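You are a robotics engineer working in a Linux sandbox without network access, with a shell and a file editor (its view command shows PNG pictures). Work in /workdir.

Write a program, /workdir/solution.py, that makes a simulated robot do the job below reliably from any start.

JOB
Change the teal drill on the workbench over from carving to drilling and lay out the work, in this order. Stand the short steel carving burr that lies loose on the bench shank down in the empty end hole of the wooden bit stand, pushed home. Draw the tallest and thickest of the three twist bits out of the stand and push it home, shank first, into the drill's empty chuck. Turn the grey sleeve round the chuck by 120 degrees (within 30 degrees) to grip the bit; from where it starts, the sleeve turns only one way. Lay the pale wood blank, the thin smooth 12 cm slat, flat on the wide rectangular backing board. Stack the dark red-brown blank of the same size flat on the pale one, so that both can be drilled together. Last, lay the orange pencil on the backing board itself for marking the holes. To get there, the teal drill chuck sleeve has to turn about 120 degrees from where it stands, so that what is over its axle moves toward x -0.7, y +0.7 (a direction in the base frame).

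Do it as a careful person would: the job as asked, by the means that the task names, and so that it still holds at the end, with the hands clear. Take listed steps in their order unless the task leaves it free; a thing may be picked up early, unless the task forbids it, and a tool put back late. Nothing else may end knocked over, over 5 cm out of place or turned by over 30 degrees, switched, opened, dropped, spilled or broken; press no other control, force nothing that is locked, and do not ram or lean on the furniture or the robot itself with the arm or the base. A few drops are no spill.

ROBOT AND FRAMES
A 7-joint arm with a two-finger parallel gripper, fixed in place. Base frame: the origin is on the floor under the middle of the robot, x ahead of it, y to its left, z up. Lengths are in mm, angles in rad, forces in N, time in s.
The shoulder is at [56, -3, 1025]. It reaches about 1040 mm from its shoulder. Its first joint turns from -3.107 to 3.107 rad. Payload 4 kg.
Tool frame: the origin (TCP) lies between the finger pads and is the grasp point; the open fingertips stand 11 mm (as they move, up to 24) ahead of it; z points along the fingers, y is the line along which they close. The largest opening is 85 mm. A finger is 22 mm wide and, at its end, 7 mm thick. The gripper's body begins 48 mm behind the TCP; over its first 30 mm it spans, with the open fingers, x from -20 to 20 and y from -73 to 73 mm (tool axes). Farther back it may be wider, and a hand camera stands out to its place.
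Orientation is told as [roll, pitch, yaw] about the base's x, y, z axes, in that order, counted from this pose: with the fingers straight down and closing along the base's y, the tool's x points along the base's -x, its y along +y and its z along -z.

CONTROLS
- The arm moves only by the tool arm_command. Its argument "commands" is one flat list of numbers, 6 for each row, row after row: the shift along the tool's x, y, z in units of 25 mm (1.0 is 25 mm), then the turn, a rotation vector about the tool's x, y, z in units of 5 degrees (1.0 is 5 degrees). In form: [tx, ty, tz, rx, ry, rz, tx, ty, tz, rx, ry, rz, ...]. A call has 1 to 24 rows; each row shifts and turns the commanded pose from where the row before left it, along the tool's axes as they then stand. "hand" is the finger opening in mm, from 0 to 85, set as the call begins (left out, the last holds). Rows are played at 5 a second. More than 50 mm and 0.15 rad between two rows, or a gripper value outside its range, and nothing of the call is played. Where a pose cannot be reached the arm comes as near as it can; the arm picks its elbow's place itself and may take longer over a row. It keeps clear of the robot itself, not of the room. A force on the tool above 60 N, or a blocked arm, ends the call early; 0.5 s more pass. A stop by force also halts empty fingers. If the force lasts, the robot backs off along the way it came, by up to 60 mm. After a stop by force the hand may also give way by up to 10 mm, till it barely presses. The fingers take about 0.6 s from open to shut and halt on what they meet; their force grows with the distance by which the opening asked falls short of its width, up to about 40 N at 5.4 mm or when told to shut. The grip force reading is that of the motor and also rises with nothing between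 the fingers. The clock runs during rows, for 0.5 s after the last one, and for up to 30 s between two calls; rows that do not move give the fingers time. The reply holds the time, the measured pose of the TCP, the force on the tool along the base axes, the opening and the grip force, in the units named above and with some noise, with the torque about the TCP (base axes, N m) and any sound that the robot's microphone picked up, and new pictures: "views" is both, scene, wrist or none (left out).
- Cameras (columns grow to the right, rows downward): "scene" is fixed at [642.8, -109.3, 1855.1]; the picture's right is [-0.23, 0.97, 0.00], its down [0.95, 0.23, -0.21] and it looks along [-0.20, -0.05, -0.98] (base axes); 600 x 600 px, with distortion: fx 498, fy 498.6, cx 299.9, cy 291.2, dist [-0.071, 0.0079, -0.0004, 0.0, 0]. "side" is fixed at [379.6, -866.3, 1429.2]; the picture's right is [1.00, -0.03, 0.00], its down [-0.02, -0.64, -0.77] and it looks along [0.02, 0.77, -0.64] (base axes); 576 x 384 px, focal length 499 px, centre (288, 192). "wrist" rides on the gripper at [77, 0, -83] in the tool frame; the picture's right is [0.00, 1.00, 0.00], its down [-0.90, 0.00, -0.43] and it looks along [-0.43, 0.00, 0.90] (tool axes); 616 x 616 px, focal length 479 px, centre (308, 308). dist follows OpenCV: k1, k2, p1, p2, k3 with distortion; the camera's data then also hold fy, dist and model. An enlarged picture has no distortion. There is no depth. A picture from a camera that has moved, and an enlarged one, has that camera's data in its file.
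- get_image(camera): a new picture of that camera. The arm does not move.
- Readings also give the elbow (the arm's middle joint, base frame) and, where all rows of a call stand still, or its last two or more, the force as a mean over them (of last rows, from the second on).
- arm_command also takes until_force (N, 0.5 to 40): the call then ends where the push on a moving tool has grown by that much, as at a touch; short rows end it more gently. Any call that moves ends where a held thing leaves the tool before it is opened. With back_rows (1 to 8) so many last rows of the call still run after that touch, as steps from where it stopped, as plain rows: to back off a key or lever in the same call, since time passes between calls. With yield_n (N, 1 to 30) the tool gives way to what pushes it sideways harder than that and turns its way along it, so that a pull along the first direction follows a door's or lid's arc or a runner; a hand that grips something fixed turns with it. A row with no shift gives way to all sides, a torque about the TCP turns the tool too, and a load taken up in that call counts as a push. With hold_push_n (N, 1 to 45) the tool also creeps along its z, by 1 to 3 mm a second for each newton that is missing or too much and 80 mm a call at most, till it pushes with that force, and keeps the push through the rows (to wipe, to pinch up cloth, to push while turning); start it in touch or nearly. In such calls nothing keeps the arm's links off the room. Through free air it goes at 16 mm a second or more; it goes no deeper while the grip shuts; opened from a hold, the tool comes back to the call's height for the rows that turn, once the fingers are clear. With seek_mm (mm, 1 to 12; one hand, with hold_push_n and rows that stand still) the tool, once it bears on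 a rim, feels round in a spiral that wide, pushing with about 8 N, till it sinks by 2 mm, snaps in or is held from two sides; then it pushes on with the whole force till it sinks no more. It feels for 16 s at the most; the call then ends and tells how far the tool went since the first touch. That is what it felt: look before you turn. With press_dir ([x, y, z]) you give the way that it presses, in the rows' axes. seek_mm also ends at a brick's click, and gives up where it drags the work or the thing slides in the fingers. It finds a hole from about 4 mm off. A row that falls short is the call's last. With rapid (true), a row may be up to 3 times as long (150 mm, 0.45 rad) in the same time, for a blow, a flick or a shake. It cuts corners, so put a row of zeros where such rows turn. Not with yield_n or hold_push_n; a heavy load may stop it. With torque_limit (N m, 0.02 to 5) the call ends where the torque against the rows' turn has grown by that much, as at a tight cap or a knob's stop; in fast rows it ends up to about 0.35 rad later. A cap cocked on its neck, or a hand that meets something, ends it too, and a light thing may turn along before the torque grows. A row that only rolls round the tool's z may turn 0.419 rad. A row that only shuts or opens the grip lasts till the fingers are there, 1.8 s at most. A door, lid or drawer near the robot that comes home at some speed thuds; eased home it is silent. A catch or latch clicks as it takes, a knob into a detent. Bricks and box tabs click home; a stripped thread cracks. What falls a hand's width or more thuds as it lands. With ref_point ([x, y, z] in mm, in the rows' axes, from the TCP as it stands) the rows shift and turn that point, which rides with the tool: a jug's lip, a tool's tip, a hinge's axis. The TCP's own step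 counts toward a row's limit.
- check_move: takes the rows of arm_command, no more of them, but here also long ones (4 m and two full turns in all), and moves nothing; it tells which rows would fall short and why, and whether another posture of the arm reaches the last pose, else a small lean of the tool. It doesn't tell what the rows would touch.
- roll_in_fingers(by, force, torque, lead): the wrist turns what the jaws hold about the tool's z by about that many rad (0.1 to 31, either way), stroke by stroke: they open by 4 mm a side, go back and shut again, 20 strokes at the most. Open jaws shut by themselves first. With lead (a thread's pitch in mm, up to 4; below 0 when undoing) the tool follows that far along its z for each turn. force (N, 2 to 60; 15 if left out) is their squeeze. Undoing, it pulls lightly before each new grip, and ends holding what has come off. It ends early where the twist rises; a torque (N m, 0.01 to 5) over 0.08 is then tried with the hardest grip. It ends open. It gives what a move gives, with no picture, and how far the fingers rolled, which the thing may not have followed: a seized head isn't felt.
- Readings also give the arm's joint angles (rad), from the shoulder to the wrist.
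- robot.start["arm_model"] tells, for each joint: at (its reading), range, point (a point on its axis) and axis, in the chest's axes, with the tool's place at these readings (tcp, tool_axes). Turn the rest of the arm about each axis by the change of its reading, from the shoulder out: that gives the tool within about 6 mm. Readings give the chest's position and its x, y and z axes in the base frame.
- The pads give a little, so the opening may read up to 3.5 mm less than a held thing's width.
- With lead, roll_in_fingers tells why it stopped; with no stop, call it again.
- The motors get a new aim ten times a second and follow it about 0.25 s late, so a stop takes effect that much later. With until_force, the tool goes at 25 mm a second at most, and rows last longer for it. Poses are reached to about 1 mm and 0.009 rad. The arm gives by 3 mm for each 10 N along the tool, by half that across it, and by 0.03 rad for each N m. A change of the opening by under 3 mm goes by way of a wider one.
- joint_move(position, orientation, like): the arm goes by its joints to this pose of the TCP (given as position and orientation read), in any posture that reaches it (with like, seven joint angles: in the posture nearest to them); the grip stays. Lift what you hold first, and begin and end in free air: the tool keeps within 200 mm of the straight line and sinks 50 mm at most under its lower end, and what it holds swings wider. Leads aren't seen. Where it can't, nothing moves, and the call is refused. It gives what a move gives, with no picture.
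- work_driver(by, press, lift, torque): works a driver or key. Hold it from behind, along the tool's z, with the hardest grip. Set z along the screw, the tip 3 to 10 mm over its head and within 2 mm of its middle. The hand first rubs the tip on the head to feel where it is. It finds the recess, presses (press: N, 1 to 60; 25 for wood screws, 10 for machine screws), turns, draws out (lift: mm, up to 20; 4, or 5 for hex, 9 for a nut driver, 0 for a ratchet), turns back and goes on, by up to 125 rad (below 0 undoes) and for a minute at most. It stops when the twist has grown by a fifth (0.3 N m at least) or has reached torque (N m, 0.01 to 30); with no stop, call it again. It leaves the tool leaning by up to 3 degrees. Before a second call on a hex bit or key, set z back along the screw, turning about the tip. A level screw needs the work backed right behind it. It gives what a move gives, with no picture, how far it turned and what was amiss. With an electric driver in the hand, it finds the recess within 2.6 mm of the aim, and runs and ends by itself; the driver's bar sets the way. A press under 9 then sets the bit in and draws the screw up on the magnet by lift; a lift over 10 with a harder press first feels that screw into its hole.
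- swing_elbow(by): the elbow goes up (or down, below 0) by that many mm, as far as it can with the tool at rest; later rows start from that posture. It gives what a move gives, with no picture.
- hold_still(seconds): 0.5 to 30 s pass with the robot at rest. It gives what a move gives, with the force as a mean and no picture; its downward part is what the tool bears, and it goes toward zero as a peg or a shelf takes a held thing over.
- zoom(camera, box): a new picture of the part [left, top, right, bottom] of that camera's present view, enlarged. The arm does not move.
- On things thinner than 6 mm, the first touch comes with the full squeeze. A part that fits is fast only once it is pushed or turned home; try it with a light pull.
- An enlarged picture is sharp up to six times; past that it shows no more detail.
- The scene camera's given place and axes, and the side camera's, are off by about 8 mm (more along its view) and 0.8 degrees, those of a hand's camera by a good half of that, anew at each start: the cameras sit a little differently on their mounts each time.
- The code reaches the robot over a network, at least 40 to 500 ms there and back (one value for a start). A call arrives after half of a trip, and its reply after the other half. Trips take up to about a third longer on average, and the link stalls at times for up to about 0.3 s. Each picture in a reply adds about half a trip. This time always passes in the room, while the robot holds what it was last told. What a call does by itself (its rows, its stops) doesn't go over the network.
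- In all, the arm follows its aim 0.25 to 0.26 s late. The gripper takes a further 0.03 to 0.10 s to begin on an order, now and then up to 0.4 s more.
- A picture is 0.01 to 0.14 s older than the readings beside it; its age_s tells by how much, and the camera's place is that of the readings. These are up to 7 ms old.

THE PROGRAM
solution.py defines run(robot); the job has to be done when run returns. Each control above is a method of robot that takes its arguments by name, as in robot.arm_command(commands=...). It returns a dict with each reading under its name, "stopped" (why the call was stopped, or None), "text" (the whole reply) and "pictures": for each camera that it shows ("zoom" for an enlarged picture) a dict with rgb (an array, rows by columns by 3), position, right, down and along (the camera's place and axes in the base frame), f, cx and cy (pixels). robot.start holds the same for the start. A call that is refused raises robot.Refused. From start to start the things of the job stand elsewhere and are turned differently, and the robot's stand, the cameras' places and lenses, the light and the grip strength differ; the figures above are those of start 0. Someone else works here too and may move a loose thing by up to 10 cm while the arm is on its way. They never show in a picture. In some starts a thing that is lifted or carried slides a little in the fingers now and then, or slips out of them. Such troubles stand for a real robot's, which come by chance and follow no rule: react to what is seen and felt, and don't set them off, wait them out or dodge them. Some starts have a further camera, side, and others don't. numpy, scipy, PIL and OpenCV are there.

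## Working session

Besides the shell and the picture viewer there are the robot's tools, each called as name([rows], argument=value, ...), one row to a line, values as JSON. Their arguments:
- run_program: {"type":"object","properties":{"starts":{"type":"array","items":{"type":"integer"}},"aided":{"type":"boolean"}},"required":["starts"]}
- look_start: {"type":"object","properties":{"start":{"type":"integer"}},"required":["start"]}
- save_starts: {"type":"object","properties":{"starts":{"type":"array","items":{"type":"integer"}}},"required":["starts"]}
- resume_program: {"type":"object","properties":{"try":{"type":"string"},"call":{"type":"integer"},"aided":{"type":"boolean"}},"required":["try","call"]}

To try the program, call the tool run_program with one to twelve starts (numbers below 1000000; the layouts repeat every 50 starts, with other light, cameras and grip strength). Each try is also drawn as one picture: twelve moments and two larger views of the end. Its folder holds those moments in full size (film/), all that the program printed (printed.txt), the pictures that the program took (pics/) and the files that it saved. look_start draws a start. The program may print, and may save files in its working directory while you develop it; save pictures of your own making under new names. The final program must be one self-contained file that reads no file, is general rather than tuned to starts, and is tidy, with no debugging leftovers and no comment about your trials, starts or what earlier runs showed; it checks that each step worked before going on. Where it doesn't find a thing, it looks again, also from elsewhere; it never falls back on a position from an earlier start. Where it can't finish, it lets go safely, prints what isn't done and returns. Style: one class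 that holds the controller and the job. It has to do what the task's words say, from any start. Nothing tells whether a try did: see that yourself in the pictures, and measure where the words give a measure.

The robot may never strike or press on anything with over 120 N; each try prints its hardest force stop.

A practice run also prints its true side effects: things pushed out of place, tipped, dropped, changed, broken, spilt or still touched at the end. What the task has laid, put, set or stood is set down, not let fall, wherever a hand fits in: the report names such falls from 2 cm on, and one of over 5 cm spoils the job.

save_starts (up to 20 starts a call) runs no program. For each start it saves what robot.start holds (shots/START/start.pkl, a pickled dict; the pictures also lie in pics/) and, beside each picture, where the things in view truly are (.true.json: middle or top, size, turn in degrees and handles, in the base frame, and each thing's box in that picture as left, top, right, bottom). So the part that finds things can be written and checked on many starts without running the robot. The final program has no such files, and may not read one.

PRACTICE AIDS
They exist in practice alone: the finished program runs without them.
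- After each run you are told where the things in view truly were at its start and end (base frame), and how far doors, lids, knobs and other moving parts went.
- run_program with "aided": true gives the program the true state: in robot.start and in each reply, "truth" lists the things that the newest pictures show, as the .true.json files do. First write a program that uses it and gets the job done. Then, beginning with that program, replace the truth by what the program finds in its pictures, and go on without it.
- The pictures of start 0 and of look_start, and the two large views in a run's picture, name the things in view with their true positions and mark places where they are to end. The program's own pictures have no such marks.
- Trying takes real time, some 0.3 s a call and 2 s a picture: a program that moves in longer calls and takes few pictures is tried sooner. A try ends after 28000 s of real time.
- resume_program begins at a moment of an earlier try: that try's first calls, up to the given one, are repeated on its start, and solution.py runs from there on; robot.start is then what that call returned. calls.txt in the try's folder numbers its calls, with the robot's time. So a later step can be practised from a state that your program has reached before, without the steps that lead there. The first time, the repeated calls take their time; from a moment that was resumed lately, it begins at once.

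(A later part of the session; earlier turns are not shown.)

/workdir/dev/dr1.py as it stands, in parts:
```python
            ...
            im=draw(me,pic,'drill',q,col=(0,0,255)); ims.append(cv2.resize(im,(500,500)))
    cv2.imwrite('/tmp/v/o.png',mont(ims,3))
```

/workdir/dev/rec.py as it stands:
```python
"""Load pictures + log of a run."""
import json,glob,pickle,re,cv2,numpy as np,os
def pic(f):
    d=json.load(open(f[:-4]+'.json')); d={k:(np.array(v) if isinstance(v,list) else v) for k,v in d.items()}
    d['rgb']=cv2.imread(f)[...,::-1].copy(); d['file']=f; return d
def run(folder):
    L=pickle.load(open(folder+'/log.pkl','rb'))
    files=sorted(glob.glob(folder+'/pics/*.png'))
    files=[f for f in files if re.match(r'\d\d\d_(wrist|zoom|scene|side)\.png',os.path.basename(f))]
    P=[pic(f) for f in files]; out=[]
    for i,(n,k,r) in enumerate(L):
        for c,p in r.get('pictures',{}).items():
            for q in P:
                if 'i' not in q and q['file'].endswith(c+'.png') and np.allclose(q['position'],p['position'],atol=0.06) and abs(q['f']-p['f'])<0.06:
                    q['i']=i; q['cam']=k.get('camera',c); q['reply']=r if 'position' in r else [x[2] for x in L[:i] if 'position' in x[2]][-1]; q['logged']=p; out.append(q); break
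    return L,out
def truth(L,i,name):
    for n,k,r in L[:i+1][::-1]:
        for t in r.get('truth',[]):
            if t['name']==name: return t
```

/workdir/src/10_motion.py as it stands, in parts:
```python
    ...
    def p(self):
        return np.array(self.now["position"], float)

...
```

run_program(starts=[40,41,42,43,44,45,46,47,48,49])

```text
start 40: the program ran to its end; ended at 1185 s after 566 calls; force stops 0; side effects: none; picture: runs/035_start40/film.png
truly, at the start (base frame, mm): carving burr middle [90.0, -404.0, 803.0], turned 28.0 degrees; fourth stand hole top [188.0, -480.0, 808.0], turned -90.0 degrees; thick drill bit middle [216.0, -480.0, 857.0], turned 180.0 degrees; teal drill chuck mouth top [54.0, -604.0, 835.0], turned 89.0 degrees; teal drill chuck sleeve middle [41.0, -604.0, 835.0], turned to 0.0 degrees (shut 0.0, open 240.0); pale wood blank middle [506.0, -427.0, 809.0], turned -64.0 degrees; backing board top [500.0, -610.0, 822.0], turned -90.0 degrees; dark wood blank middle [642.0, -454.0, 809.0], turned 1.0 degrees; orange pencil middle [656.0, -312.0, 803.0], turned -147.0 degrees
truly, at the end (base frame, mm): carving burr middle [187.0, -480.0, 834.0], turned 7.0 degrees; fourth stand hole top [188.0, -480.0, 808.0], turned -90.0 degrees; thick drill bit middle [103.0, -605.0, 832.0], turned 80.0 degrees; teal drill chuck mouth top [54.0, -604.0, 835.0], turned 89.0 degrees; teal drill chuck sleeve middle [41.0, -604.0, 835.0], turned to 119.7 degrees (shut 0.0, open 240.0); pale wood blank middle [400.0, -610.0, 831.0], turned 0.0 degrees; backing board top [500.0, -610.0, 822.0], turned -90.0 degrees; dark wood blank middle [400.0, -609.0, 849.0], turned 0.0 degrees; orange pencil middle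 [551.0, -607.0, 825.0], turned 160.0 degrees; backing board middle [500.0, -610.0, 811.0], turned 180.0 degrees; wood paring middle [610.0, -715.0, 802.0], turned 10.0 degrees; sanding block middle [690.0, -780.0, 815.0], turned 180.0 degrees; thin drill bit middle [272.0, -480.0, 847.0], turned 180.0 degrees; medium drill bit middle [244.0, -480.0, 852.0], turned 180.0 degrees; open polish tin middle [540.0, -885.0, 814.0], turned -90.0 degrees; wood paring middle [830.0, -560.0, 802.0], turned -30.0 degrees
truly, parts that move: teal drill chuck sleeve turns from 0 (shut) to 240 (open) degrees: 0 at the start, 0 to 119.7 on the way, 119.7 at the end; teal drill chuck turns from 0 (shut) to 360 (open) degrees: 0 at the start, -0.1 to 0 on the way, -0.1 at the end; middle bench drawer slides from 0 (shut) to 360 (open) mm: 0 at the start, 0 to 0 on the way, 0 at the end; teal drill direction switch slides from 0 (shut) to 6 (open) mm: -0 at the start, -0 to -0 on the way, -0 at the end; teal drill trigger slides from 0 (shut) to 9 (open) mm: -0 at the start, -0 to -0 on the way, -0 at the end; teal drill lock button slides from 0 (shut) to 4 (open) mm: -0 at the start, -0 to -0 on the way, -0 at the end; left bench drawer slides from 0 (shut) to 360 (open) mm: 0 at the start, 0 to 0 on the way, 0 at the end; vice jaw slides from -30 (shut) to 15 (open) mm: 0 at the start, 0 to 0 on the way, 0 at the end
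lay_pale: the pale blank slipped out of the fingers
lay_pale: the pale blank slipped out of the fingers
lay_pale: the pale blank slipped out of the fingers
stack_dark: the dark blank is no longer where it was
The job is done.

start 41: the program ran to its end; ended at 684 s after 374 calls; force stops 0; side effects: none; picture: runs/035_start41/film.png
truly, at the start (base frame, mm): carving burr middle [314.0, -328.0, 803.0], turned 73.0 degrees; fourth stand hole top [437.0, -312.0, 808.0], turned -45.0 degrees; thick drill bit middle [457.0, -293.0, 857.0], turned -135.0 degrees; teal drill chuck mouth top [430.0, -495.0, 835.0], turned 134.0 degrees; teal drill chuck sleeve middle [421.0, -504.0, 835.0], turned to 0.0 degrees (shut 0.0, open 240.0); pale wood blank middle [404.0, -176.0, 809.0], turned -75.0 degrees; backing board top [750.0, -184.0, 822.0], turned -45.0 degrees; dark wood blank middle [558.0, 8.0, 809.0], turned -73.0 degrees; orange pencil middle [867.0, 65.0, 803.0], turned -70.0 degrees; thin drill bit middle [496.0, -253.0, 847.0], turned -135.0 degrees; medium drill bit middle [477.0, -273.0, 852.0], turned -135.0 degrees; wooden bit stand middle [467.0, -283.0, 817.0], turned -135.0 degrees; backing board middle [750.0, -184.0, 811.0], turned -135.0 degrees
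truly, at the end (base frame, mm): carving burr middle [437.0, -313.0, 834.0], turned 31.0 degrees; fourth stand hole top [437.0, -312.0, 808.0], turned -45.0 degrees; thick drill bit middle [466.0, -461.0, 832.0], turned -63.0 degrees; teal drill chuck mouth top [431.0, -495.0, 835.0], turned 133.0 degrees; teal drill chuck sleeve middle [421.0, -504.0, 835.0], turned to 119.1 degrees (shut 0.0, open 240.0); pale wood blank middle [678.0, -255.0, 831.0], turned -135.0 degrees; backing board top [750.0, -184.0, 822.0], turned -45.0 degrees; dark wood blank middle [676.0, -255.0, 849.0], turned 45.0 degrees; orange pencil middle [798.0, -136.0, 825.0], turned 45.0 degrees; backing board middle [750.0, -184.0, 811.0], turned -135.0 degrees; wood paring middle [902.0, -180.0, 802.0], turned 55.0 degrees; sanding block middle [1004.0, -169.0, 815.0], turned -135.0 degrees; thin drill bit middle [496.0, -253.0, 847.0], turned -135.0 degrees; medium drill bit middle [477.0, -273.0, 852.0], turned -135.0 degrees; open polish tin middle [972.0, -350.0, 814.0], turned -45.0 degrees; wood paring middle [658.0, -431.0, 802.0], turned -15.0 degrees
truly, parts that move: teal drill chuck sleeve turns from 0 (shut) to 240 (open) degrees: 0 at the start, 0 to 119.1 on the way, 119.1 at the end; teal drill chuck turns from 0 (shut) to 360 (open) degrees: 0 at the start, -0.1 to 0 on the way, -0.1 at the end; middle bench drawer slides from 0 (shut) to 360 (open) mm: 0 at the start, 0 to 0 on the way, 0 at the end; teal drill direction switch slides from 0 (shut) to 6 (open) mm: -0 at the start, -0 to -0 on the way, -0 at the end; teal drill trigger slides from 0 (shut) to 9 (open) mm: -0 at the start, -0 to -0 on the way, -0 at the end; teal drill lock button slides from 0 (shut) to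 4 (open) mm: -0 at the start, -0 to -0 on the way, -0 at the end; left bench drawer slides from 0 (shut) to 360 (open) mm: 0 at the start, 0 to 0 on the way, 0 at the end; vice jaw slides from -30 (shut) to 15 (open) mm: 0 at the start, 0 to 0 on the way, 0 at the end
The job is done.

start 42: the program ran to its end; ended at 952 s after 466 calls; force stops 0; side effects: none; picture: runs/035_start42/film.png
truly, at the start (base frame, mm): carving burr middle [314.0, -328.0, 803.0], turned 73.0 degrees; fourth stand hole top [437.0, -313.0, 808.0], turned -45.0 degrees; thick drill bit middle [457.0, -293.0, 857.0], turned -135.0 degrees; teal drill chuck mouth top [430.0, -495.0, 835.0], turned 134.0 degrees; teal drill chuck sleeve middle [421.0, -504.0, 835.0], turned to 0.0 degrees (shut 0.0, open 240.0); pale wood blank middle [515.0, -103.0, 809.0], turned 148.0 degrees; backing board top [750.0, -184.0, 822.0], turned -45.0 degrees; dark wood blank middle [656.0, -24.0, 809.0], turned -151.0 degrees; orange pencil middle [675.0, 84.0, 803.0], turned -40.0 degrees; thin drill bit middle [496.0, -253.0, 847.0], turned -135.0 degrees; medium drill bit middle [477.0, -273.0, 852.0], turned -135.0 degrees; wooden bit stand middle [467.0, -283.0, 817.0], turned -135.0 degrees
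truly, at the end (base frame, mm): carving burr middle [437.0, -313.0, 834.0], turned 36.0 degrees; fourth stand hole top [437.0, -313.0, 808.0], turned -45.0 degrees; thick drill bit middle [466.0, -461.0, 832.0], turned -119.0 degrees; teal drill chuck mouth top [430.0, -496.0, 835.0], turned 133.0 degrees; teal drill chuck sleeve middle [421.0, -504.0, 835.0], turned to 118.5 degrees (shut 0.0, open 240.0); pale wood blank middle [679.0, -256.0, 831.0], turned 45.0 degrees; backing board top [750.0, -184.0, 822.0], turned -45.0 degrees; dark wood blank middle [678.0, -254.0, 849.0], turned 45.0 degrees; orange pencil middle [799.0, -134.0, 825.0], turned 45.0 degrees; backing board middle [750.0, -184.0, 811.0], turned -135.0 degrees; wood paring middle [902.0, -180.0, 802.0], turned 55.0 degrees; sanding block middle [1004.0, -170.0, 815.0], turned -135.0 degrees; thin drill bit middle [496.0, -253.0, 847.0], turned -135.0 degrees; medium drill bit middle [477.0, -273.0, 852.0], turned -135.0 degrees; open polish tin middle [972.0, -350.0, 814.0], turned -45.0 degrees; wood paring middle [658.0, -431.0, 802.0], turned -15.0 degrees
truly, parts that move: teal drill chuck sleeve turns from 0 (shut) to 240 (open) degrees: 0 at the start, 0 to 118.5 on the way, 118.5 at the end; teal drill chuck turns from 0 (shut) to 360 (open) degrees: 0 at the start, -0.1 to 0 on the way, -0.1 at the end; middle bench drawer slides from 0 (shut) to 360 (open) mm: 0 at the start, 0 to 0 on the way, 0 at the end; teal drill direction switch slides from 0 (shut) to 6 (open) mm: -0 at the start, -0 to -0 on the way, -0 at the end; teal drill trigger slides from 0 (shut) to 9 (open) mm: -0 at the start, -0 to -0 on the way, -0 at the end; teal drill lock button slides from 0 (shut) to 4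 (open) mm: -0 at the start, -0 to -0 on the way, -0 at the end; vice jaw slides from -30 (shut) to 15 (open) mm: 0 at the start, 0 to 0 on the way, 0 at the end; left bench drawer slides from 0 (shut) to 360 (open) mm: 0 at the start, 0 to 0 on the way, 0 at the end
The job is done.

start 43: the program ran to its end; ended at 646 s after 359 calls; force stops 0; side effects: none; picture: runs/035_start43/film.png
truly, at the start (base frame, mm): carving burr middle [40.0, -404.0, 803.0], turned 28.0 degrees; fourth stand hole top [138.0, -480.0, 808.0], turned -90.0 degrees; thick drill bit middle [166.0, -480.0, 857.0], turned 180.0 degrees; teal drill chuck mouth top [4.0, -604.0, 835.0], turned 89.0 degrees; teal drill chuck sleeve middle [-9.0, -604.0, 835.0], turned to 0.0 degrees (shut 0.0, open 240.0); pale wood blank middle [282.0, -331.0, 809.0], turned -96.0 degrees; backing board top [450.0, -610.0, 822.0], turned -90.0 degrees; dark wood blank middle [510.0, -415.0, 809.0], turned 22.0 degrees; orange pencil middle [742.0, -354.0, 803.0], turned -21.0 degrees; medium drill bit middle [194.0, -480.0, 852.0], turned 180.0 degrees; thin drill bit middle [222.0, -480.0, 847.0], turned 180.0 degrees; wooden bit stand middle [180.0, -480.0, 817.0], turned 180.0 degrees
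truly, at the end (base frame, mm): carving burr middle [138.0, -480.0, 834.0], turned -3.0 degrees; fourth stand hole top [138.0, -480.0, 808.0], turned -90.0 degrees; thick drill bit middle [53.0, -605.0, 832.0], turned 65.0 degrees; teal drill chuck mouth top [4.0, -604.0, 835.0], turned 88.0 degrees; teal drill chuck sleeve middle [-9.0, -604.0, 835.0], turned to 119.4 degrees (shut 0.0, open 240.0); pale wood blank middle [348.0, -610.0, 831.0], turned 180.0 degrees; backing board top [450.0, -610.0, 822.0], turned -90.0 degrees; dark wood blank middle [349.0, -610.0, 849.0], turned 180.0 degrees; orange pencil middle [518.0, -614.0, 825.0], turned -20.0 degrees; backing board middle [450.0, -610.0, 811.0], turned 180.0 degrees; wood paring middle [560.0, -715.0, 802.0], turned 10.0 degrees; sanding block middle [640.0, -780.0, 815.0], turned 180.0 degrees; thin drill bit middle [222.0, -480.0, 847.0], turned 180.0 degrees; medium drill bit middle [194.0, -480.0, 852.0], turned 180.0 degrees; open polish tin middle [490.0, -885.0, 814.0], turned -90.0 degrees; wood paring middle [210.0, -720.0, 802.0], turned -60.0 degrees
truly, parts that move: teal drill chuck sleeve turns from 0 (shut) to 240 (open) degrees: 0 at the start, 0 to 119.5 on the way, 119.4 at the end; teal drill chuck turns from 0 (shut) to 360 (open) degrees: 0 at the start, -0.1 to 0 on the way, -0.1 at the end; middle bench drawer slides from 0 (shut) to 360 (open) mm: 0 at the start, 0 to 0 on the way, 0 at the end; teal drill direction switch slides from 0 (shut) to 6 (open) mm: -0 at the start, -0 to -0 on the way, -0 at the end; teal drill trigger slides from 0 (shut) to 9 (open) mm: -0 at the start, -0 to -0 on the way, -0 at the end; teal drill lock button slides from 0 (shut) to 4 (open) mm: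 -0 at the start, -0 to -0 on the way, -0 at the end; vice jaw slides from -30 (shut) to 15 (open) mm: 0 at the start, 0 to 0 on the way, 0 at the end; vice screw bar turns from -2700 (shut) to 1350 (open) degrees: 0 at the start, 0 to 0 on the way, 0 at the end
The job is done.

start 44: the program ran to its end; ended at 611 s after 355 calls; force stops 0; side effects: none; picture: runs/035_start44/film.png
truly, at the start (base frame, mm): carving burr middle [244.0, -257.0, 803.0], turned 73.0 degrees; fourth stand hole top [366.0, -242.0, 808.0], turned -45.0 degrees; thick drill bit middle [386.0, -222.0, 857.0], turned -135.0 degrees; teal drill chuck mouth top [359.0, -424.0, 835.0], turned 134.0 degrees; teal drill chuck sleeve middle [350.0, -433.0, 835.0], turned to 0.0 degrees (shut 0.0, open 240.0); pale wood blank middle [400.0, -17.0, 809.0], turned -175.0 degrees; backing board top [679.0, -113.0, 822.0], turned -45.0 degrees; dark wood blank middle [515.0, 161.0, 809.0], turned -117.0 degrees; orange pencil middle [656.0, 83.0, 803.0], turned 70.0 degrees; thin drill bit middle [426.0, -182.0, 847.0], turned -135.0 degrees; medium drill bit middle [406.0, -202.0, 852.0], turned -135.0 degrees; backing board middle [679.0, -113.0, 811.0], turned -135.0 degrees; wooden bit stand middle [396.0, -212.0, 817.0], turned -135.0 degrees
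truly, at the end (base frame, mm): carving burr middle [366.0, -242.0, 834.0], turned 38.0 degrees; fourth stand hole top [366.0, -242.0, 808.0], turned -45.0 degrees; thick drill bit middle [395.0, -391.0, 832.0], turned -121.0 degrees; teal drill chuck mouth top [359.0, -425.0, 835.0], turned 133.0 degrees; teal drill chuck sleeve middle [350.0, -434.0, 835.0], turned to 120.1 degrees (shut 0.0, open 240.0); pale wood blank middle [606.0, -185.0, 831.0], turned -135.0 degrees; backing board top [679.0, -113.0, 822.0], turned -45.0 degrees; dark wood blank middle [608.0, -183.0, 849.0], turned 45.0 degrees; orange pencil middle [729.0, -64.0, 825.0], turned 45.0 degrees; backing board middle [679.0, -113.0, 811.0], turned -135.0 degrees; wood paring middle [831.0, -110.0, 802.0], turned 55.0 degrees; sanding block middle [933.0, -99.0, 815.0], turned -135.0 degrees; thin drill bit middle [426.0, -182.0, 847.0], turned -135.0 degrees; open polish tin middle [902.0, -279.0, 814.0], turned -45.0 degrees; medium drill bit middle [406.0, -202.0, 852.0], turned -135.0 degrees; wood paring middle [587.0, -361.0, 802.0], turned -15.0 degrees
truly, parts that move: teal drill chuck sleeve turns from 0 (shut) to 240 (open) degrees: 0 at the start, 0 to 120.1 on the way, 120.1 at the end; teal drill chuck turns from 0 (shut) to 360 (open) degrees: 0 at the start, 0 to 0.2 on the way, 0.1 at the end; middle bench drawer slides from 0 (shut) to 360 (open) mm: 0 at the start, 0 to 0 on the way, 0 at the end; teal drill direction switch slides from 0 (shut) to 6 (open) mm: -0 at the start, -0 to -0 on the way, -0 at the end; teal drill trigger slides from 0 (shut) to 9 (open) mm: -0 at the start, -0 to -0 on the way, -0 at the end; teal drill lock button slides from 0 (shut) to 4 (open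) mm: -0 at the start, -0 to -0 on the way, -0 at the end; vice screw bar turns from -2700 (shut) to 1350 (open) degrees: 0 at the start, 0 to 0 on the way, 0 at the end; vice jaw slides from -30 (shut) to 15 (open) mm: 0 at the start, 0 to 0 on the way, 0 at the end
The job is done.

start 45: the program ran to its end; ended at 640 s after 350 calls; force stops 0; side effects: none; picture: runs/035_start45/film.png
truly, at the start (base frame, mm): carving burr middle [244.0, -257.0, 803.0], turned 73.0 degrees; fourth stand hole top [366.0, -242.0, 808.0], turned -45.0 degrees; thick drill bit middle [386.0, -222.0, 857.0], turned -135.0 degrees; teal drill chuck mouth top [359.0, -424.0, 835.0], turned 134.0 degrees; teal drill chuck sleeve middle [350.0, -433.0, 835.0], turned to 0.0 degrees (shut 0.0, open 240.0); pale wood blank middle [337.0, -57.0, 809.0], turned -50.0 degrees; backing board top [679.0, -113.0, 822.0], turned -45.0 degrees; dark wood blank middle [513.0, 24.0, 809.0], turned 144.0 degrees; orange pencil middle [617.0, 171.0, 803.0], turned -12.0 degrees; teal drill chuck middle [357.0, -426.0, 835.0], turned to 0.0 degrees (shut 0.0, open 360.0); medium drill bit middle [406.0, -202.0, 852.0], turned -135.0 degrees; thin drill bit middle [426.0, -182.0, 847.0], turned -135.0 degrees; wooden bit stand middle [396.0, -212.0, 817.0], turned -135.0 degrees; teal drill middle [307.0, -584.0, 827.0], turned 45.0 degrees; teal drill direction switch middle [259.0, -584.0, 827.0], slid to -0.0 (shut 0.0, open 6.0); teal drill trigger middle [270.0, -604.0, 828.0], slid to -0.0 (shut 0.0, open 9.0)
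truly, at the end (base frame, mm): carving burr middle [366.0, -242.0, 834.0], turned 51.0 degrees; fourth stand hole top [366.0, -242.0, 808.0], turned -45.0 degrees; thick drill bit middle [396.0, -391.0, 832.0], turned -119.0 degrees; teal drill chuck mouth top [360.0, -425.0, 835.0], turned 133.0 degrees; teal drill chuck sleeve middle [351.0, -434.0, 835.0], turned to 119.6 degrees (shut 0.0, open 240.0); pale wood blank middle [609.0, -183.0, 831.0], turned -135.0 degrees; backing board top [679.0, -113.0, 822.0], turned -45.0 degrees; dark wood blank middle [607.0, -184.0, 849.0], turned 45.0 degrees; orange pencil middle [700.0, -60.0, 825.0], turned -135.0 degrees; backing board middle [679.0, -113.0, 811.0], turned -135.0 degrees; wood paring middle [831.0, -109.0, 802.0], turned 55.0 degrees; sanding block middle [933.0, -99.0, 815.0], turned -135.0 degrees; thin drill bit middle [426.0, -182.0, 847.0], turned -135.0 degrees; medium drill bit middle [406.0, -202.0, 852.0], turned -135.0 degrees; open polish tin middle [902.0, -279.0, 814.0], turned -45.0 degrees; wood paring middle [587.0, -360.0, 802.0], turned -15.0 degrees
truly, parts that move: teal drill chuck sleeve turns from 0 (shut) to 240 (open) degrees: 0 at the start, 0 to 119.6 on the way, 119.6 at the end; teal drill chuck turns from 0 (shut) to 360 (open) degrees: 0 at the start, -0.1 to 0 on the way, -0.1 at the end; teal drill direction switch slides from 0 (shut) to 6 (open) mm: -0 at the start, -0 to -0 on the way, -0 at the end; teal drill trigger slides from 0 (shut) to 9 (open) mm: -0 at the start, -0 to -0 on the way, -0 at the end; middle bench drawer slides from 0 (shut) to 360 (open) mm: 0 at the start, 0 to 0 on the way, 0 at the end; teal drill lock button slides from 0 (shut) to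 4 (open) mm: -0 at the start, -0 to -0 on the way, -0 at the end; left bench drawer slides from 0 (shut) to 360 (open) mm: 0 at the start, 0 to 0 on the way, 0 at the end; vice jaw slides from -30 (shut) to 15 (open) mm: 0 at the start, 0 to 0 on the way, 0 at the end
The job is done.

start 46: the program ran to its end; ended at 856 s after 412 calls; force stops 0; side effects: none; picture: runs/035_start46/film.png
truly, at the start (base frame, mm): carving burr middle [40.0, -404.0, 803.0], turned 28.0 degrees; fourth stand hole top [138.0, -480.0, 808.0], turned -90.0 degrees; thick drill bit middle [166.0, -480.0, 857.0], turned 180.0 degrees; teal drill chuck mouth top [4.0, -604.0, 835.0], turned 89.0 degrees; teal drill chuck sleeve middle [-9.0, -604.0, 835.0], turned to 0.0 degrees (shut 0.0, open 240.0); pale wood blank middle [308.0, -355.0, 809.0], turned -58.0 degrees; backing board top [450.0, -610.0, 822.0], turned -90.0 degrees; dark wood blank middle [493.0, -408.0, 809.0], turned 104.0 degrees; orange pencil middle [733.0, -465.0, 803.0], turned 60.0 degrees; teal drill chuck middle [1.0, -604.0, 835.0], turned to 0.0 degrees (shut 0.0, open 360.0); teal drill middle [-147.0, -680.0, 827.0], turned 0.0 degrees; medium drill bit middle [194.0, -480.0, 852.0], turned 180.0 degrees; wooden bit stand middle [180.0, -480.0, 817.0], turned 180.0 degrees; teal drill direction switch middle [-180.0, -646.0, 827.0], slid to -0.0 (shut 0.0, open 6.0); thin drill bit middle [222.0, -480.0, 847.0], turned 180.0 degrees; teal drill trigger middle [-187.0, -668.0, 828.0], slid to -0.0 (shut 0.0, open 9.0)
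truly, at the end (base frame, mm): carving burr middle [137.0, -481.0, 834.0], turned -14.0 degrees; fourth stand hole top [138.0, -480.0, 808.0], turned -90.0 degrees; thick drill bit middle [53.0, -605.0, 832.0], turned 70.0 degrees; teal drill chuck mouth top [4.0, -604.0, 835.0], turned 88.0 degrees; teal drill chuck sleeve middle [-9.0, -604.0, 835.0], turned to 119.7 degrees (shut 0.0, open 240.0); pale wood blank middle [351.0, -609.0, 831.0], turned 0.0 degrees; backing board top [450.0, -610.0, 822.0], turned -90.0 degrees; dark wood blank middle [351.0, -610.0, 849.0], turned 180.0 degrees; orange pencil middle [502.0, -612.0, 825.0], turned 180.0 degrees; backing board middle [450.0, -610.0, 811.0], turned 180.0 degrees; wood paring middle [560.0, -715.0, 802.0], turned 10.0 degrees; sanding block middle [640.0, -780.0, 815.0], turned 180.0 degrees; open polish tin middle [490.0, -885.0, 814.0], turned -90.0 degrees; wood paring middle [210.0, -720.0, 802.0], turned -60.0 degrees; wood paring middle [780.0, -560.0, 802.0], turned -30.0 degrees; wooden bit stand middle [180.0, -480.0, 817.0], turned 180.0 degrees
truly, parts that move: teal drill chuck sleeve turns from 0 (shut) to 240 (open) degrees: 0 at the start, 0 to 119.7 on the way, 119.7 at the end; teal drill chuck turns from 0 (shut) to 360 (open) degrees: 0 at the start, -0.1 to 0 on the way, -0.1 at the end; teal drill direction switch slides from 0 (shut) to 6 (open) mm: -0 at the start, -0 to -0 on the way, -0 at the end; teal drill trigger slides from 0 (shut) to 9 (open) mm: -0 at the start, -0 to -0 on the way, -0 at the end; teal drill lock button slides from 0 (shut) to 4 (open) mm: -0 at the start, -0 to -0 on the way, -0 at the end; vice jaw slides from -30 (shut) to 15 (open) mm: 0 at the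 start, 0 to 0 on the way, 0 at the end; vice screw bar turns from -2700 (shut) to 1350 (open) degrees: 0 at the start, 0 to 0 on the way, 0 at the end; spring clamp arm turns from 0 (shut) to 42 (open) degrees: -0 at the start, -0 to -0 on the way, -0 at the end
stack_dark: the dark blank slipped out of the fingers
The job is done.

start 47: the program ran to its end; ended at 811 s after 384 calls; force stops 0; side effects: none; picture: runs/035_start47/film.png
truly, at the start (base frame, mm): carving burr middle [173.0, -540.0, 803.0], turned 73.0 degrees; fourth stand hole top [296.0, -525.0, 808.0], turned -45.0 degrees; thick drill bit middle [316.0, -505.0, 857.0], turned -135.0 degrees; teal drill chuck mouth top [289.0, -707.0, 835.0], turned 134.0 degrees; teal drill chuck sleeve middle [280.0, -716.0, 835.0], turned to 0.0 degrees (shut 0.0, open 240.0); pale wood blank middle [342.0, -214.0, 809.0], turned 54.0 degrees; backing board top [608.0, -396.0, 822.0], turned -45.0 degrees; dark wood blank middle [598.0, -100.0, 809.0], turned -50.0 degrees; orange pencil middle [740.0, -120.0, 803.0], turned 54.0 degrees; vice screw bar middle [664.0, 157.0, 850.0], turned to 0.0 degrees (shut -2700.0, open 1350.0); vice jaw middle [757.0, 64.0, 849.0], slid to 0.0 (shut -30.0, open 15.0)
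truly, at the end (base frame, mm): carving burr middle [297.0, -525.0, 834.0], turned 8.0 degrees; fourth stand hole top [296.0, -525.0, 808.0], turned -45.0 degrees; thick drill bit middle [324.0, -673.0, 832.0], turned -118.0 degrees; teal drill chuck mouth top [289.0, -708.0, 835.0], turned 134.0 degrees; teal drill chuck sleeve middle [280.0, -717.0, 835.0], turned to 119.7 degrees (shut 0.0, open 240.0); pale wood blank middle [538.0, -467.0, 831.0], turned 45.0 degrees; backing board top [608.0, -396.0, 822.0], turned -45.0 degrees; dark wood blank middle [539.0, -467.0, 849.0], turned 45.0 degrees; orange pencil middle [658.0, -346.0, 825.0], turned 45.0 degrees; backing board middle [608.0, -396.0, 811.0], turned -135.0 degrees; wood paring middle [760.0, -392.0, 802.0], turned 55.0 degrees; sanding block middle [863.0, -381.0, 815.0], turned -135.0 degrees; open polish tin middle [831.0, -562.0, 814.0], turned -45.0 degrees; wood paring middle [516.0, -643.0, 802.0], turned -15.0 degrees; wood paring middle [806.0, -127.0, 802.0], turned 15.0 degrees; wooden bit stand middle [326.0, -495.0, 817.0], turned -135.0 degrees
truly, parts that move: teal drill chuck sleeve turns from 0 (shut) to 240 (open) degrees: 0 at the start, 0 to 119.8 on the way, 119.7 at the end; vice screw bar turns from -2700 (shut) to 1350 (open) degrees: 0 at the start, 0 to 0 on the way, 0 at the end; vice jaw slides from -30 (shut) to 15 (open) mm: 0 at the start, 0 to 0 on the way, 0 at the end; teal drill chuck turns from 0 (shut) to 360 (open) degrees: 0 at the start, -0.1 to 0 on the way, -0.1 at the end; teal drill direction switch slides from 0 (shut) to 6 (open) mm: -0 at the start, -0 to -0 on the way, -0 at the end; teal drill trigger slides from 0 (shut) to 9 (open) mm: -0 at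 the start, -0 to -0 on the way, -0 at the end; teal drill lock button slides from 0 (shut) to 4 (open) mm: -0 at the start, -0 to -0 on the way, -0 at the end; left bench drawer slides from 0 (shut) to 360 (open) mm: 0 at the start, 0 to 0 on the way, 0 at the end
The job is done.

start 48: the program ran to its end; ended at 1106 s after 513 calls; force stops 0; side effects: none; picture: runs/035_start48/film.png
truly, at the start (base frame, mm): carving burr middle [90.0, -404.0, 803.0], turned 28.0 degrees; fourth stand hole top [188.0, -480.0, 808.0], turned -90.0 degrees; thick drill bit middle [216.0, -480.0, 857.0], turned 180.0 degrees; teal drill chuck mouth top [54.0, -604.0, 835.0], turned 89.0 degrees; teal drill chuck sleeve middle [41.0, -604.0, 835.0], turned to 0.0 degrees (shut 0.0, open 240.0); pale wood blank middle [410.0, -460.0, 809.0], turned -72.0 degrees; backing board top [500.0, -610.0, 822.0], turned -90.0 degrees; dark wood blank middle [388.0, -331.0, 809.0], turned -11.0 degrees; orange pencil middle [699.0, -372.0, 803.0], turned 128.0 degrees; thin drill bit middle [272.0, -480.0, 847.0], turned 180.0 degrees; medium drill bit middle [244.0, -480.0, 852.0], turned 180.0 degrees; wooden bit stand middle [230.0, -480.0, 817.0], turned 180.0 degrees; backing board middle [500.0, -610.0, 811.0], turned 180.0 degrees
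truly, at the end (base frame, mm): carving burr middle [187.0, -480.0, 834.0], turned 8.0 degrees; fourth stand hole top [188.0, -480.0, 808.0], turned -90.0 degrees; thick drill bit middle [103.0, -605.0, 832.0], turned 66.0 degrees; teal drill chuck mouth top [54.0, -604.0, 835.0], turned 89.0 degrees; teal drill chuck sleeve middle [41.0, -604.0, 835.0], turned to 120.3 degrees (shut 0.0, open 240.0); pale wood blank middle [399.0, -610.0, 831.0], turned 0.0 degrees; backing board top [500.0, -610.0, 822.0], turned -90.0 degrees; dark wood blank middle [399.0, -610.0, 849.0], turned 180.0 degrees; orange pencil middle [551.0, -608.0, 825.0], turned 160.0 degrees; backing board middle [500.0, -610.0, 811.0], turned 180.0 degrees; wood paring middle [610.0, -715.0, 802.0], turned 10.0 degrees; sanding block middle [690.0, -780.0, 815.0], turned 180.0 degrees; thin drill bit middle [272.0, -480.0, 847.0], turned 180.0 degrees; medium drill bit middle [244.0, -480.0, 852.0], turned 180.0 degrees; open polish tin middle [540.0, -885.0, 814.0], turned -90.0 degrees; wood paring middle [830.0, -560.0, 802.0], turned -30.0 degrees
truly, parts that move: teal drill chuck sleeve turns from 0 (shut) to 240 (open) degrees: 0 at the start, 0 to 120.4 on the way, 120.3 at the end; teal drill chuck turns from 0 (shut) to 360 (open) degrees: 0 at the start, -0.1 to 0 on the way, -0.1 at the end; teal drill direction switch slides from 0 (shut) to 6 (open) mm: -0 at the start, -0 to -0 on the way, -0 at the end; teal drill trigger slides from 0 (shut) to 9 (open) mm: -0 at the start, -0 to -0 on the way, -0 at the end; teal drill lock button slides from 0 (shut) to 4 (open) mm: -0 at the start, -0 to -0 on the way, -0 at the end; vice jaw slides from -30 (shut) to 15 (open) mm: 0 at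 the start, 0 to 0 on the way, 0 at the end; vice screw bar turns from -2700 (shut) to 1350 (open) degrees: 0 at the start, 0 to 0 on the way, 0 at the end; middle bench drawer slides from 0 (shut) to 360 (open) mm: 0 at the start, 0 to 0 on the way, 0 at the end
lay_pale: the pale blank slipped out of the fingers
lay_pale: the fingers met something beside the pale blank
stack_dark: the dark blank slipped out of the fingers
The job is done.

start 49: the program ran to its end; ended at 723 s after 421 calls; force stops 0; side effects: none; picture: runs/035_start49/film.png
truly, at the start (base frame, mm): carving burr middle [279.0, -292.0, 803.0], turned 73.0 degrees; fourth stand hole top [402.0, -277.0, 808.0], turned -45.0 degrees; thick drill bit middle [422.0, -257.0, 857.0], turned -135.0 degrees; teal drill chuck mouth top [394.0, -459.0, 835.0], turned 134.0 degrees; teal drill chuck sleeve middle [385.0, -468.0, 835.0], turned to 0.0 degrees (shut 0.0, open 240.0); pale wood blank middle [382.0, -93.0, 809.0], turned -7.0 degrees; backing board top [714.0, -148.0, 822.0], turned -45.0 degrees; dark wood blank middle [687.0, 116.0, 809.0], turned -38.0 degrees; orange pencil middle [781.0, 133.0, 803.0], turned -67.0 degrees
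truly, at the end (base frame, mm): carving burr middle [401.0, -277.0, 834.0], turned 13.0 degrees; fourth stand hole top [402.0, -277.0, 808.0], turned -45.0 degrees; thick drill bit middle [431.0, -426.0, 832.0], turned -119.0 degrees; teal drill chuck mouth top [395.0, -460.0, 835.0], turned 133.0 degrees; teal drill chuck sleeve middle [386.0, -469.0, 835.0], turned to 119.2 degrees (shut 0.0, open 240.0); pale wood blank middle [644.0, -218.0, 831.0], turned 45.0 degrees; backing board top [714.0, -148.0, 822.0], turned -45.0 degrees; dark wood blank middle [644.0, -218.0, 849.0], turned -135.0 degrees; orange pencil middle [763.0, -100.0, 825.0], turned 45.0 degrees; backing board middle [714.0, -148.0, 811.0], turned -135.0 degrees; wood paring middle [866.0, -145.0, 802.0], turned 55.0 degrees; sanding block middle [969.0, -134.0, 815.0], turned -135.0 degrees; open polish tin middle [937.0, -314.0, 814.0], turned -45.0 degrees; wood paring middle [622.0, -396.0, 802.0], turned -15.0 degrees; wood paring middle [912.0, 121.0, 802.0], turned 15.0 degrees; wooden bit stand middle [431.0, -247.0, 817.0], turned -135.0 degrees
truly, parts that move: teal drill chuck sleeve turns from 0 (shut) to 240 (open) degrees: 0 at the start, 0 to 119.2 on the way, 119.2 at the end; teal drill chuck turns from 0 (shut) to 360 (open) degrees: 0 at the start, -0.1 to 0 on the way, -0.1 at the end; middle bench drawer slides from 0 (shut) to 360 (open) mm: 0 at the start, 0 to 0 on the way, 0 at the end; teal drill direction switch slides from 0 (shut) to 6 (open) mm: -0 at the start, -0 to -0 on the way, -0 at the end; teal drill trigger slides from 0 (shut) to 9 (open) mm: -0 at the start, -0 to -0 on the way, -0 at the end; teal drill lock button slides from 0 (shut) to 4 (open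) mm: -0 at the start, -0 to -0 on the way, -0 at the end; vice jaw slides from -30 (shut) to 15 (open) mm: 0 at the start, 0 to 0 on the way, 0 at the end; left bench drawer slides from 0 (shut) to 360 (open) mm: 0 at the start, 0 to 0 on the way, 0 at the end
lay_pale: the pale blank slipped out of the fingers
The job is done.
```

View /workdir/runs/035_start48/film.png

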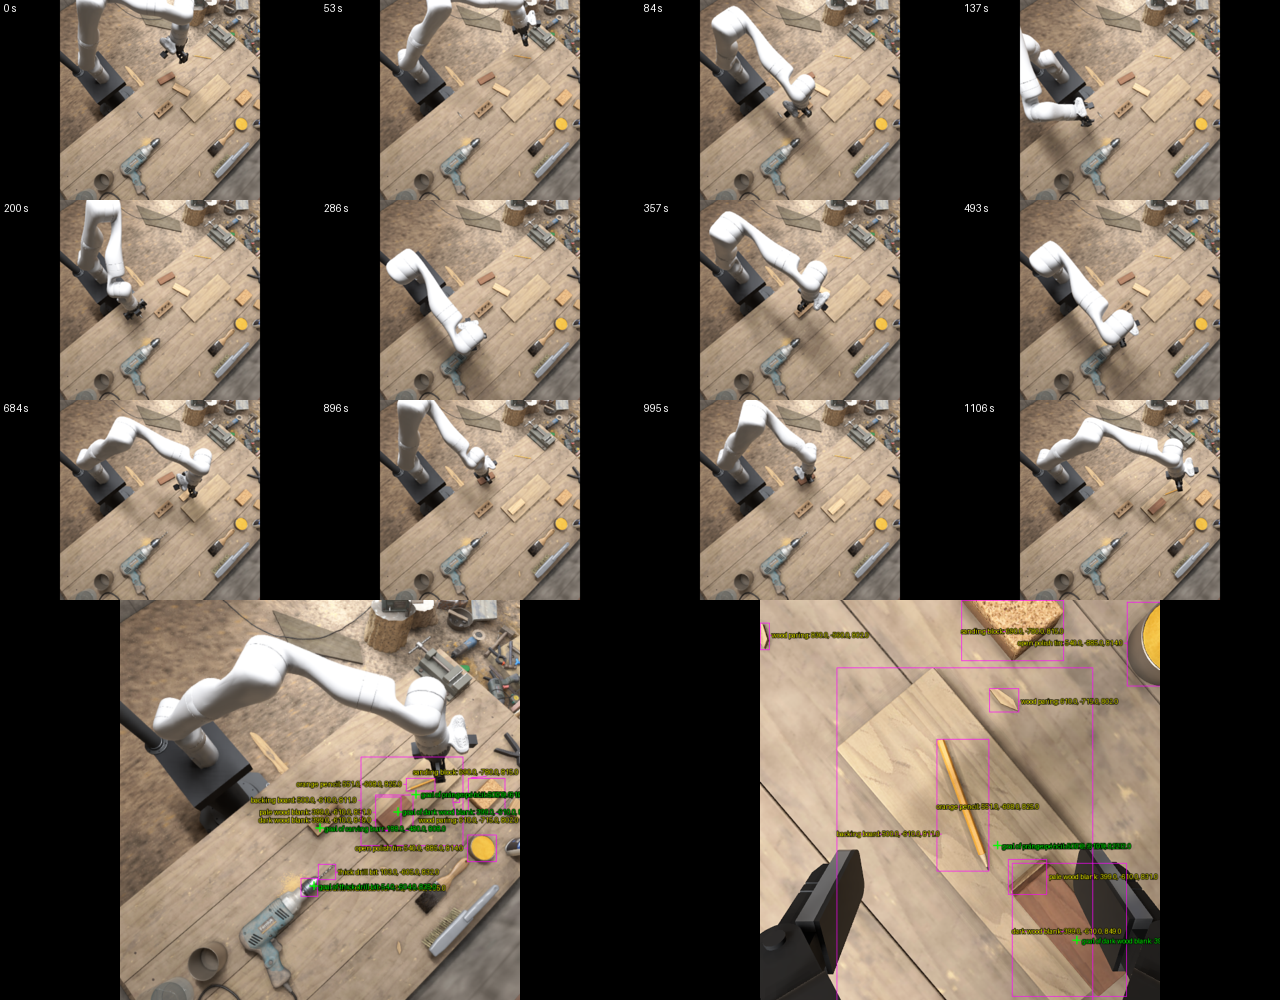

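```bash
cd /workdir; grep -n -iE "stop|touch|left" runs/035_start48/calls.txt | tail -20; sed -n '1,3p' runs/035_start48/calls.txt; ls runs/035_start48/pics | grep png | tail -45 | tr '\n' ' '; ls runs/035_start48/film; md5sum solution.py runs/035_start48/solution.py
```

```text
1 3.3 s joint_move
2 4.3 s arm_command
3 6.1 s arm_command
356_zoom.png 364_wrist.png 365_zoom.png 372_wrist.png 391_wrist.png 395_wrist.png 399_wrist.png 403_wrist.png 404_zoom.png 409_wrist.png 410_zoom.png 415_wrist.png 416_zoom.png 423_wrist.png 424_zoom.png 430_wrist.png 432_wrist.png 440_wrist.png 448_wrist.png 452_wrist.png 457_wrist.png 459_wrist.png 470_wrist.png 473_wrist.png 477_wrist.png 478_zoom.png 484_wrist.png 485_zoom.png 489_wrist.png 490_zoom.png 496_wrist.png 497_zoom.png 503_wrist.png 505_wrist.png 517_wrist.png 520_wrist.png 529_wrist.png 533_wrist.png 538_wrist.png 539_zoom.png 543_wrist.png 545_wrist.png 556_wrist.png 565_wrist.png 566_zoom.png 00_0s.png
01_53s.png
02_84s.png
03_137s.png
04_200s.png
05_286s.png
06_357s.png
07_493s.png
08_684s.png
09_896s.png
10_995s.png
11_1106s.png
0cfe33274df0df464fcc85d504da98e7  solution.py
0cfe33274df0df464fcc85d504da98e7  runs/035_start48/solution.py
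```

```bash
cd /workdir/dev; OMP_NUM_THREADS=1 python3 - <<'E'
import glob,cv2,numpy as np,re,os
from rec import pic
ends={40:((187,-480,840),(100,-605,833)),41:((437,-313,840),(464,-463,833)),42:((437,-313,840),(464,-463,833)),43:((138,-480,840),(50,-605,833)),44:((366,-242,840),(393,-393,833)),45:((366,-242,840),(394,-393,833)),46:((137,-481,840),(50,-605,833)),47:((297,-525,840),(322,-675,833)),48:((187,-480,840),(100,-605,833)),49:((401,-277,840),(429,-428,833))}
def crop(p,x,mm):
    l=(np.array(x)-p['position'])@np.c_[p['right'],p['down'],p['along']]
    if l[2]<50: return None
    u=l[:2]/l[2]*p['f']+[p['cx'],p['cy']]; h=mm/2/l[2]*p['f']; n=p['rgb'].shape[0]
    if min(u-h*.6)<0 or max(u+h*.6)>n: return None
    M=np.float32([[90/h,0,90-u[0]*90/h],[0,90/h,90-u[1]*90/h]])
    return cv2.warpAffine(p['rgb'][...,::-1],M,(180,180),flags=cv2.INTER_CUBIC), abs(unit((np.array(x)-p['position']))[2])
unit=lambda v:v/np.linalg.norm(v)
rows=[[],[]]
for s,(b,t) in ends.items():
    Z=[pic(f) for f in sorted(glob.glob('../runs/035_start%d/pics/*_zoom.png'%s))]
    cb=[c for c in (crop(p,b,70) for p in Z) if c]; ct=[c for c in (crop(p,t,110) for p in Z) if c]
    for r,c in zip(rows,(min(cb[-3:],key=lambda c:c[1])[0],ct[-1][0])):
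        c=c.copy(); cv2.putText(c,str(s),(3,16),0,.55,(0,0,255),2); r.append(c)
top=np.vstack([np.hstack(r) for r in rows])
fs=[f for f in sorted(glob.glob('../runs/035_start48/pics/*_wrist.png')) if 335<int(os.path.basename(f)[:3])<435]
ims=[]
for f in fs[:12]:
    im=cv2.resize(cv2.imread(f),(300,300)); cv2.putText(im,os.path.basename(f)[:3],(3,18),0,.6,(0,0,255),2); ims.append(im)
ims+= [np.zeros_like(ims[0])]*(12-len(ims))
cv2.imwrite('/tmp/v/o.png',np.vstack([top,np.hstack(ims[:6]),np.hstack(ims[6:])]))
E
```

```text
Traceback (most recent call last):
  File "<stdin>", line 16, in <module>
IndexError: list index out of range
```

View /tmp/v/o.png

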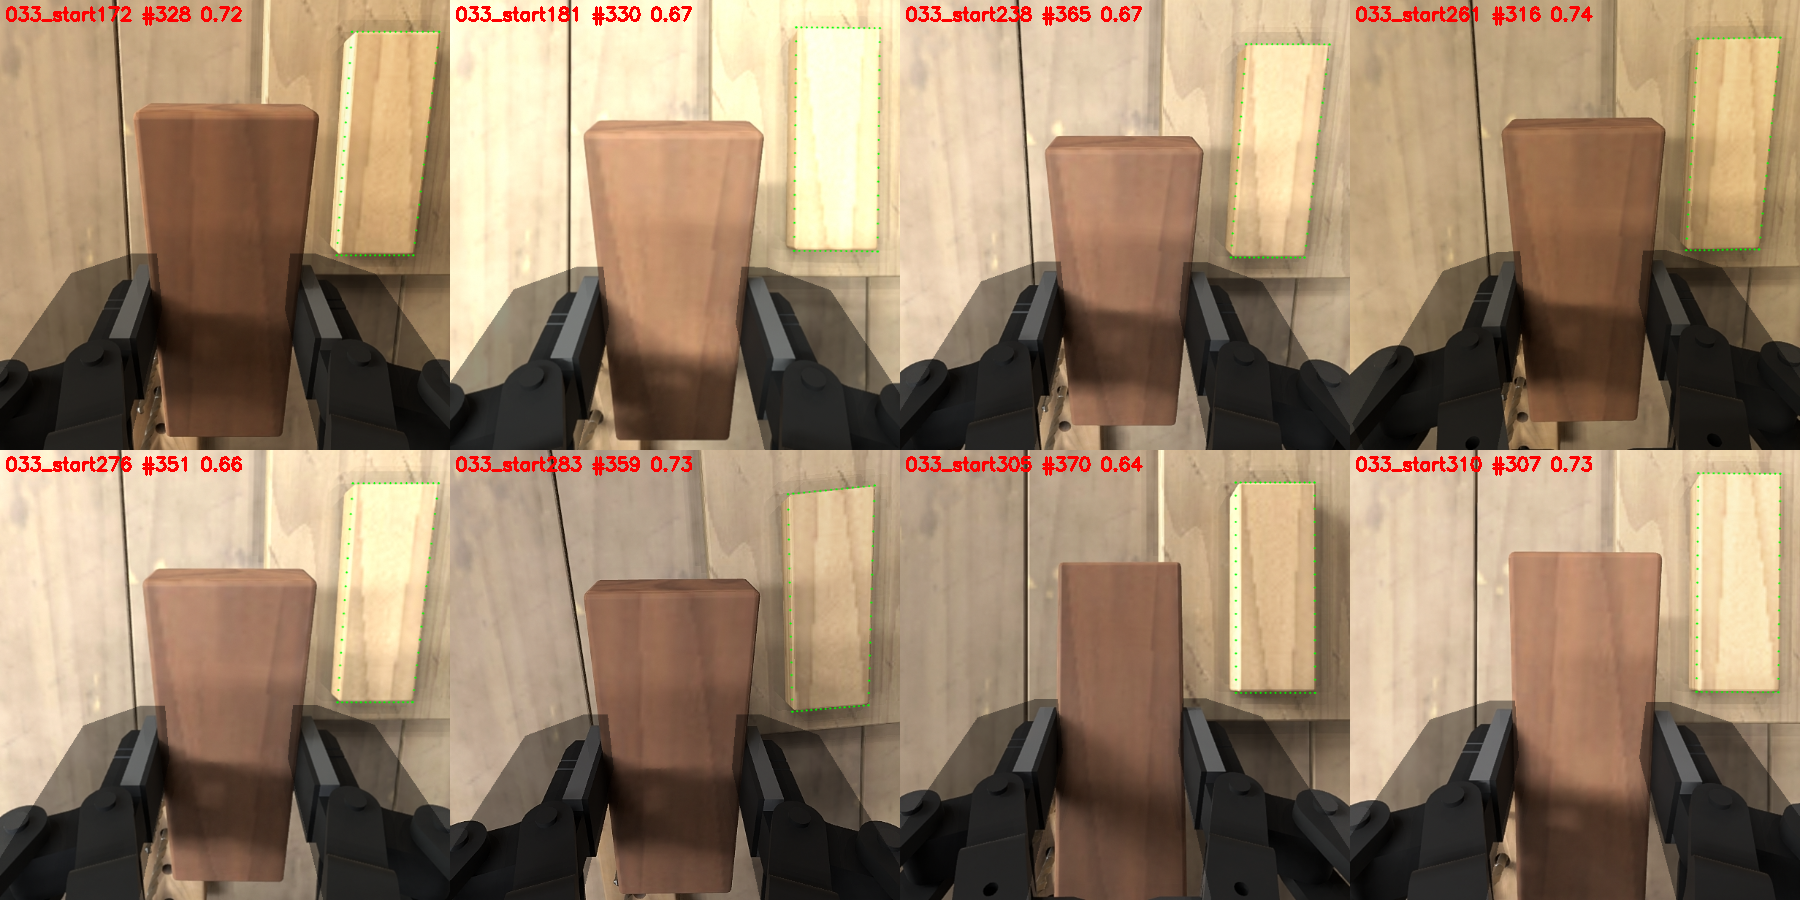

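```bash
cd /workdir/dev; rm /tmp/v/o.png; OMP_NUM_THREADS=1 python3 - <<'E'
import glob,cv2,numpy as np,re,os
from rec import pic
ends={40:((187,-480,845),(92,-605,833)),41:((437,-313,845),(458,-469,833)),42:((437,-313,845),(458,-469,833)),43:((138,-480,845),(42,-605,833)),44:((366,-242,845),(387,-399,833)),45:((366,-242,845),(388,-399,833)),46:((137,-481,845),(42,-605,833)),47:((297,-525,845),(316,-681,833)),48:((187,-480,845),(92,-605,833)),49:((401,-277,845),(423,-434,833))}
unit=lambda v:v/np.linalg.norm(v)
def crop(p,x,mm):
    l=(np.array(x)-p['position'])@np.c_[p['right'],p['down'],p['along']]
    if l[2]<50: return None
    u=l[:2]/l[2]*p['f']+[p['cx'],p['cy']]; h=mm/2/l[2]*p['f']; n=p['rgb'].shape[0]
    if min(u)<10 or max(u)>n-10: return None
    M=np.float32([[90/h,0,90-u[0]*90/h],[0,90/h,90-u[1]*90/h]])
    return cv2.warpAffine(p['rgb'][...,::-1].copy(),M,(180,180),flags=cv2.INTER_CUBIC), abs(unit((np.array(x)-p['position']))[2])
rows=[[],[]]
for s,(b,t) in ends.items():
    Z=[pic(f) for f in sorted(glob.glob('../runs/035_start%d/pics/*_zoom.png'%s))]
    cb=[c for c in (crop(p,b,60) for p in Z) if c]; ct=[c for c in (crop(p,t,110) for p in Z) if c]
    for r,c in zip(rows,(min(cb[-4:],key=lambda c:c[1])[0],ct[-1][0])):
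        c=c.copy(); cv2.putText(c,str(s),(3,16),0,.55,(0,0,255),2); r.append(c)
top=np.vstack([np.hstack(r) for r in rows])
fs=[f for f in sorted(glob.glob('../runs/035_start48/pics/*_wrist.png')) if 385<int(os.path.basename(f)[:3])<472]
ims=[]
for f in fs[:12]:
    im=cv2.resize(cv2.imread(f),(300,300)); cv2.putText(im,os.path.basename(f)[:3],(3,18),0,.6,(0,0,255),2); ims.append(im)
ims+= [np.zeros_like(ims[0])]*(12-len(ims))
cv2.imwrite('/tmp/v/o.png',np.vstack([top,np.hstack(ims[:6]),np.hstack(ims[6:])])); print('ok')
E
```

```text
ok
```

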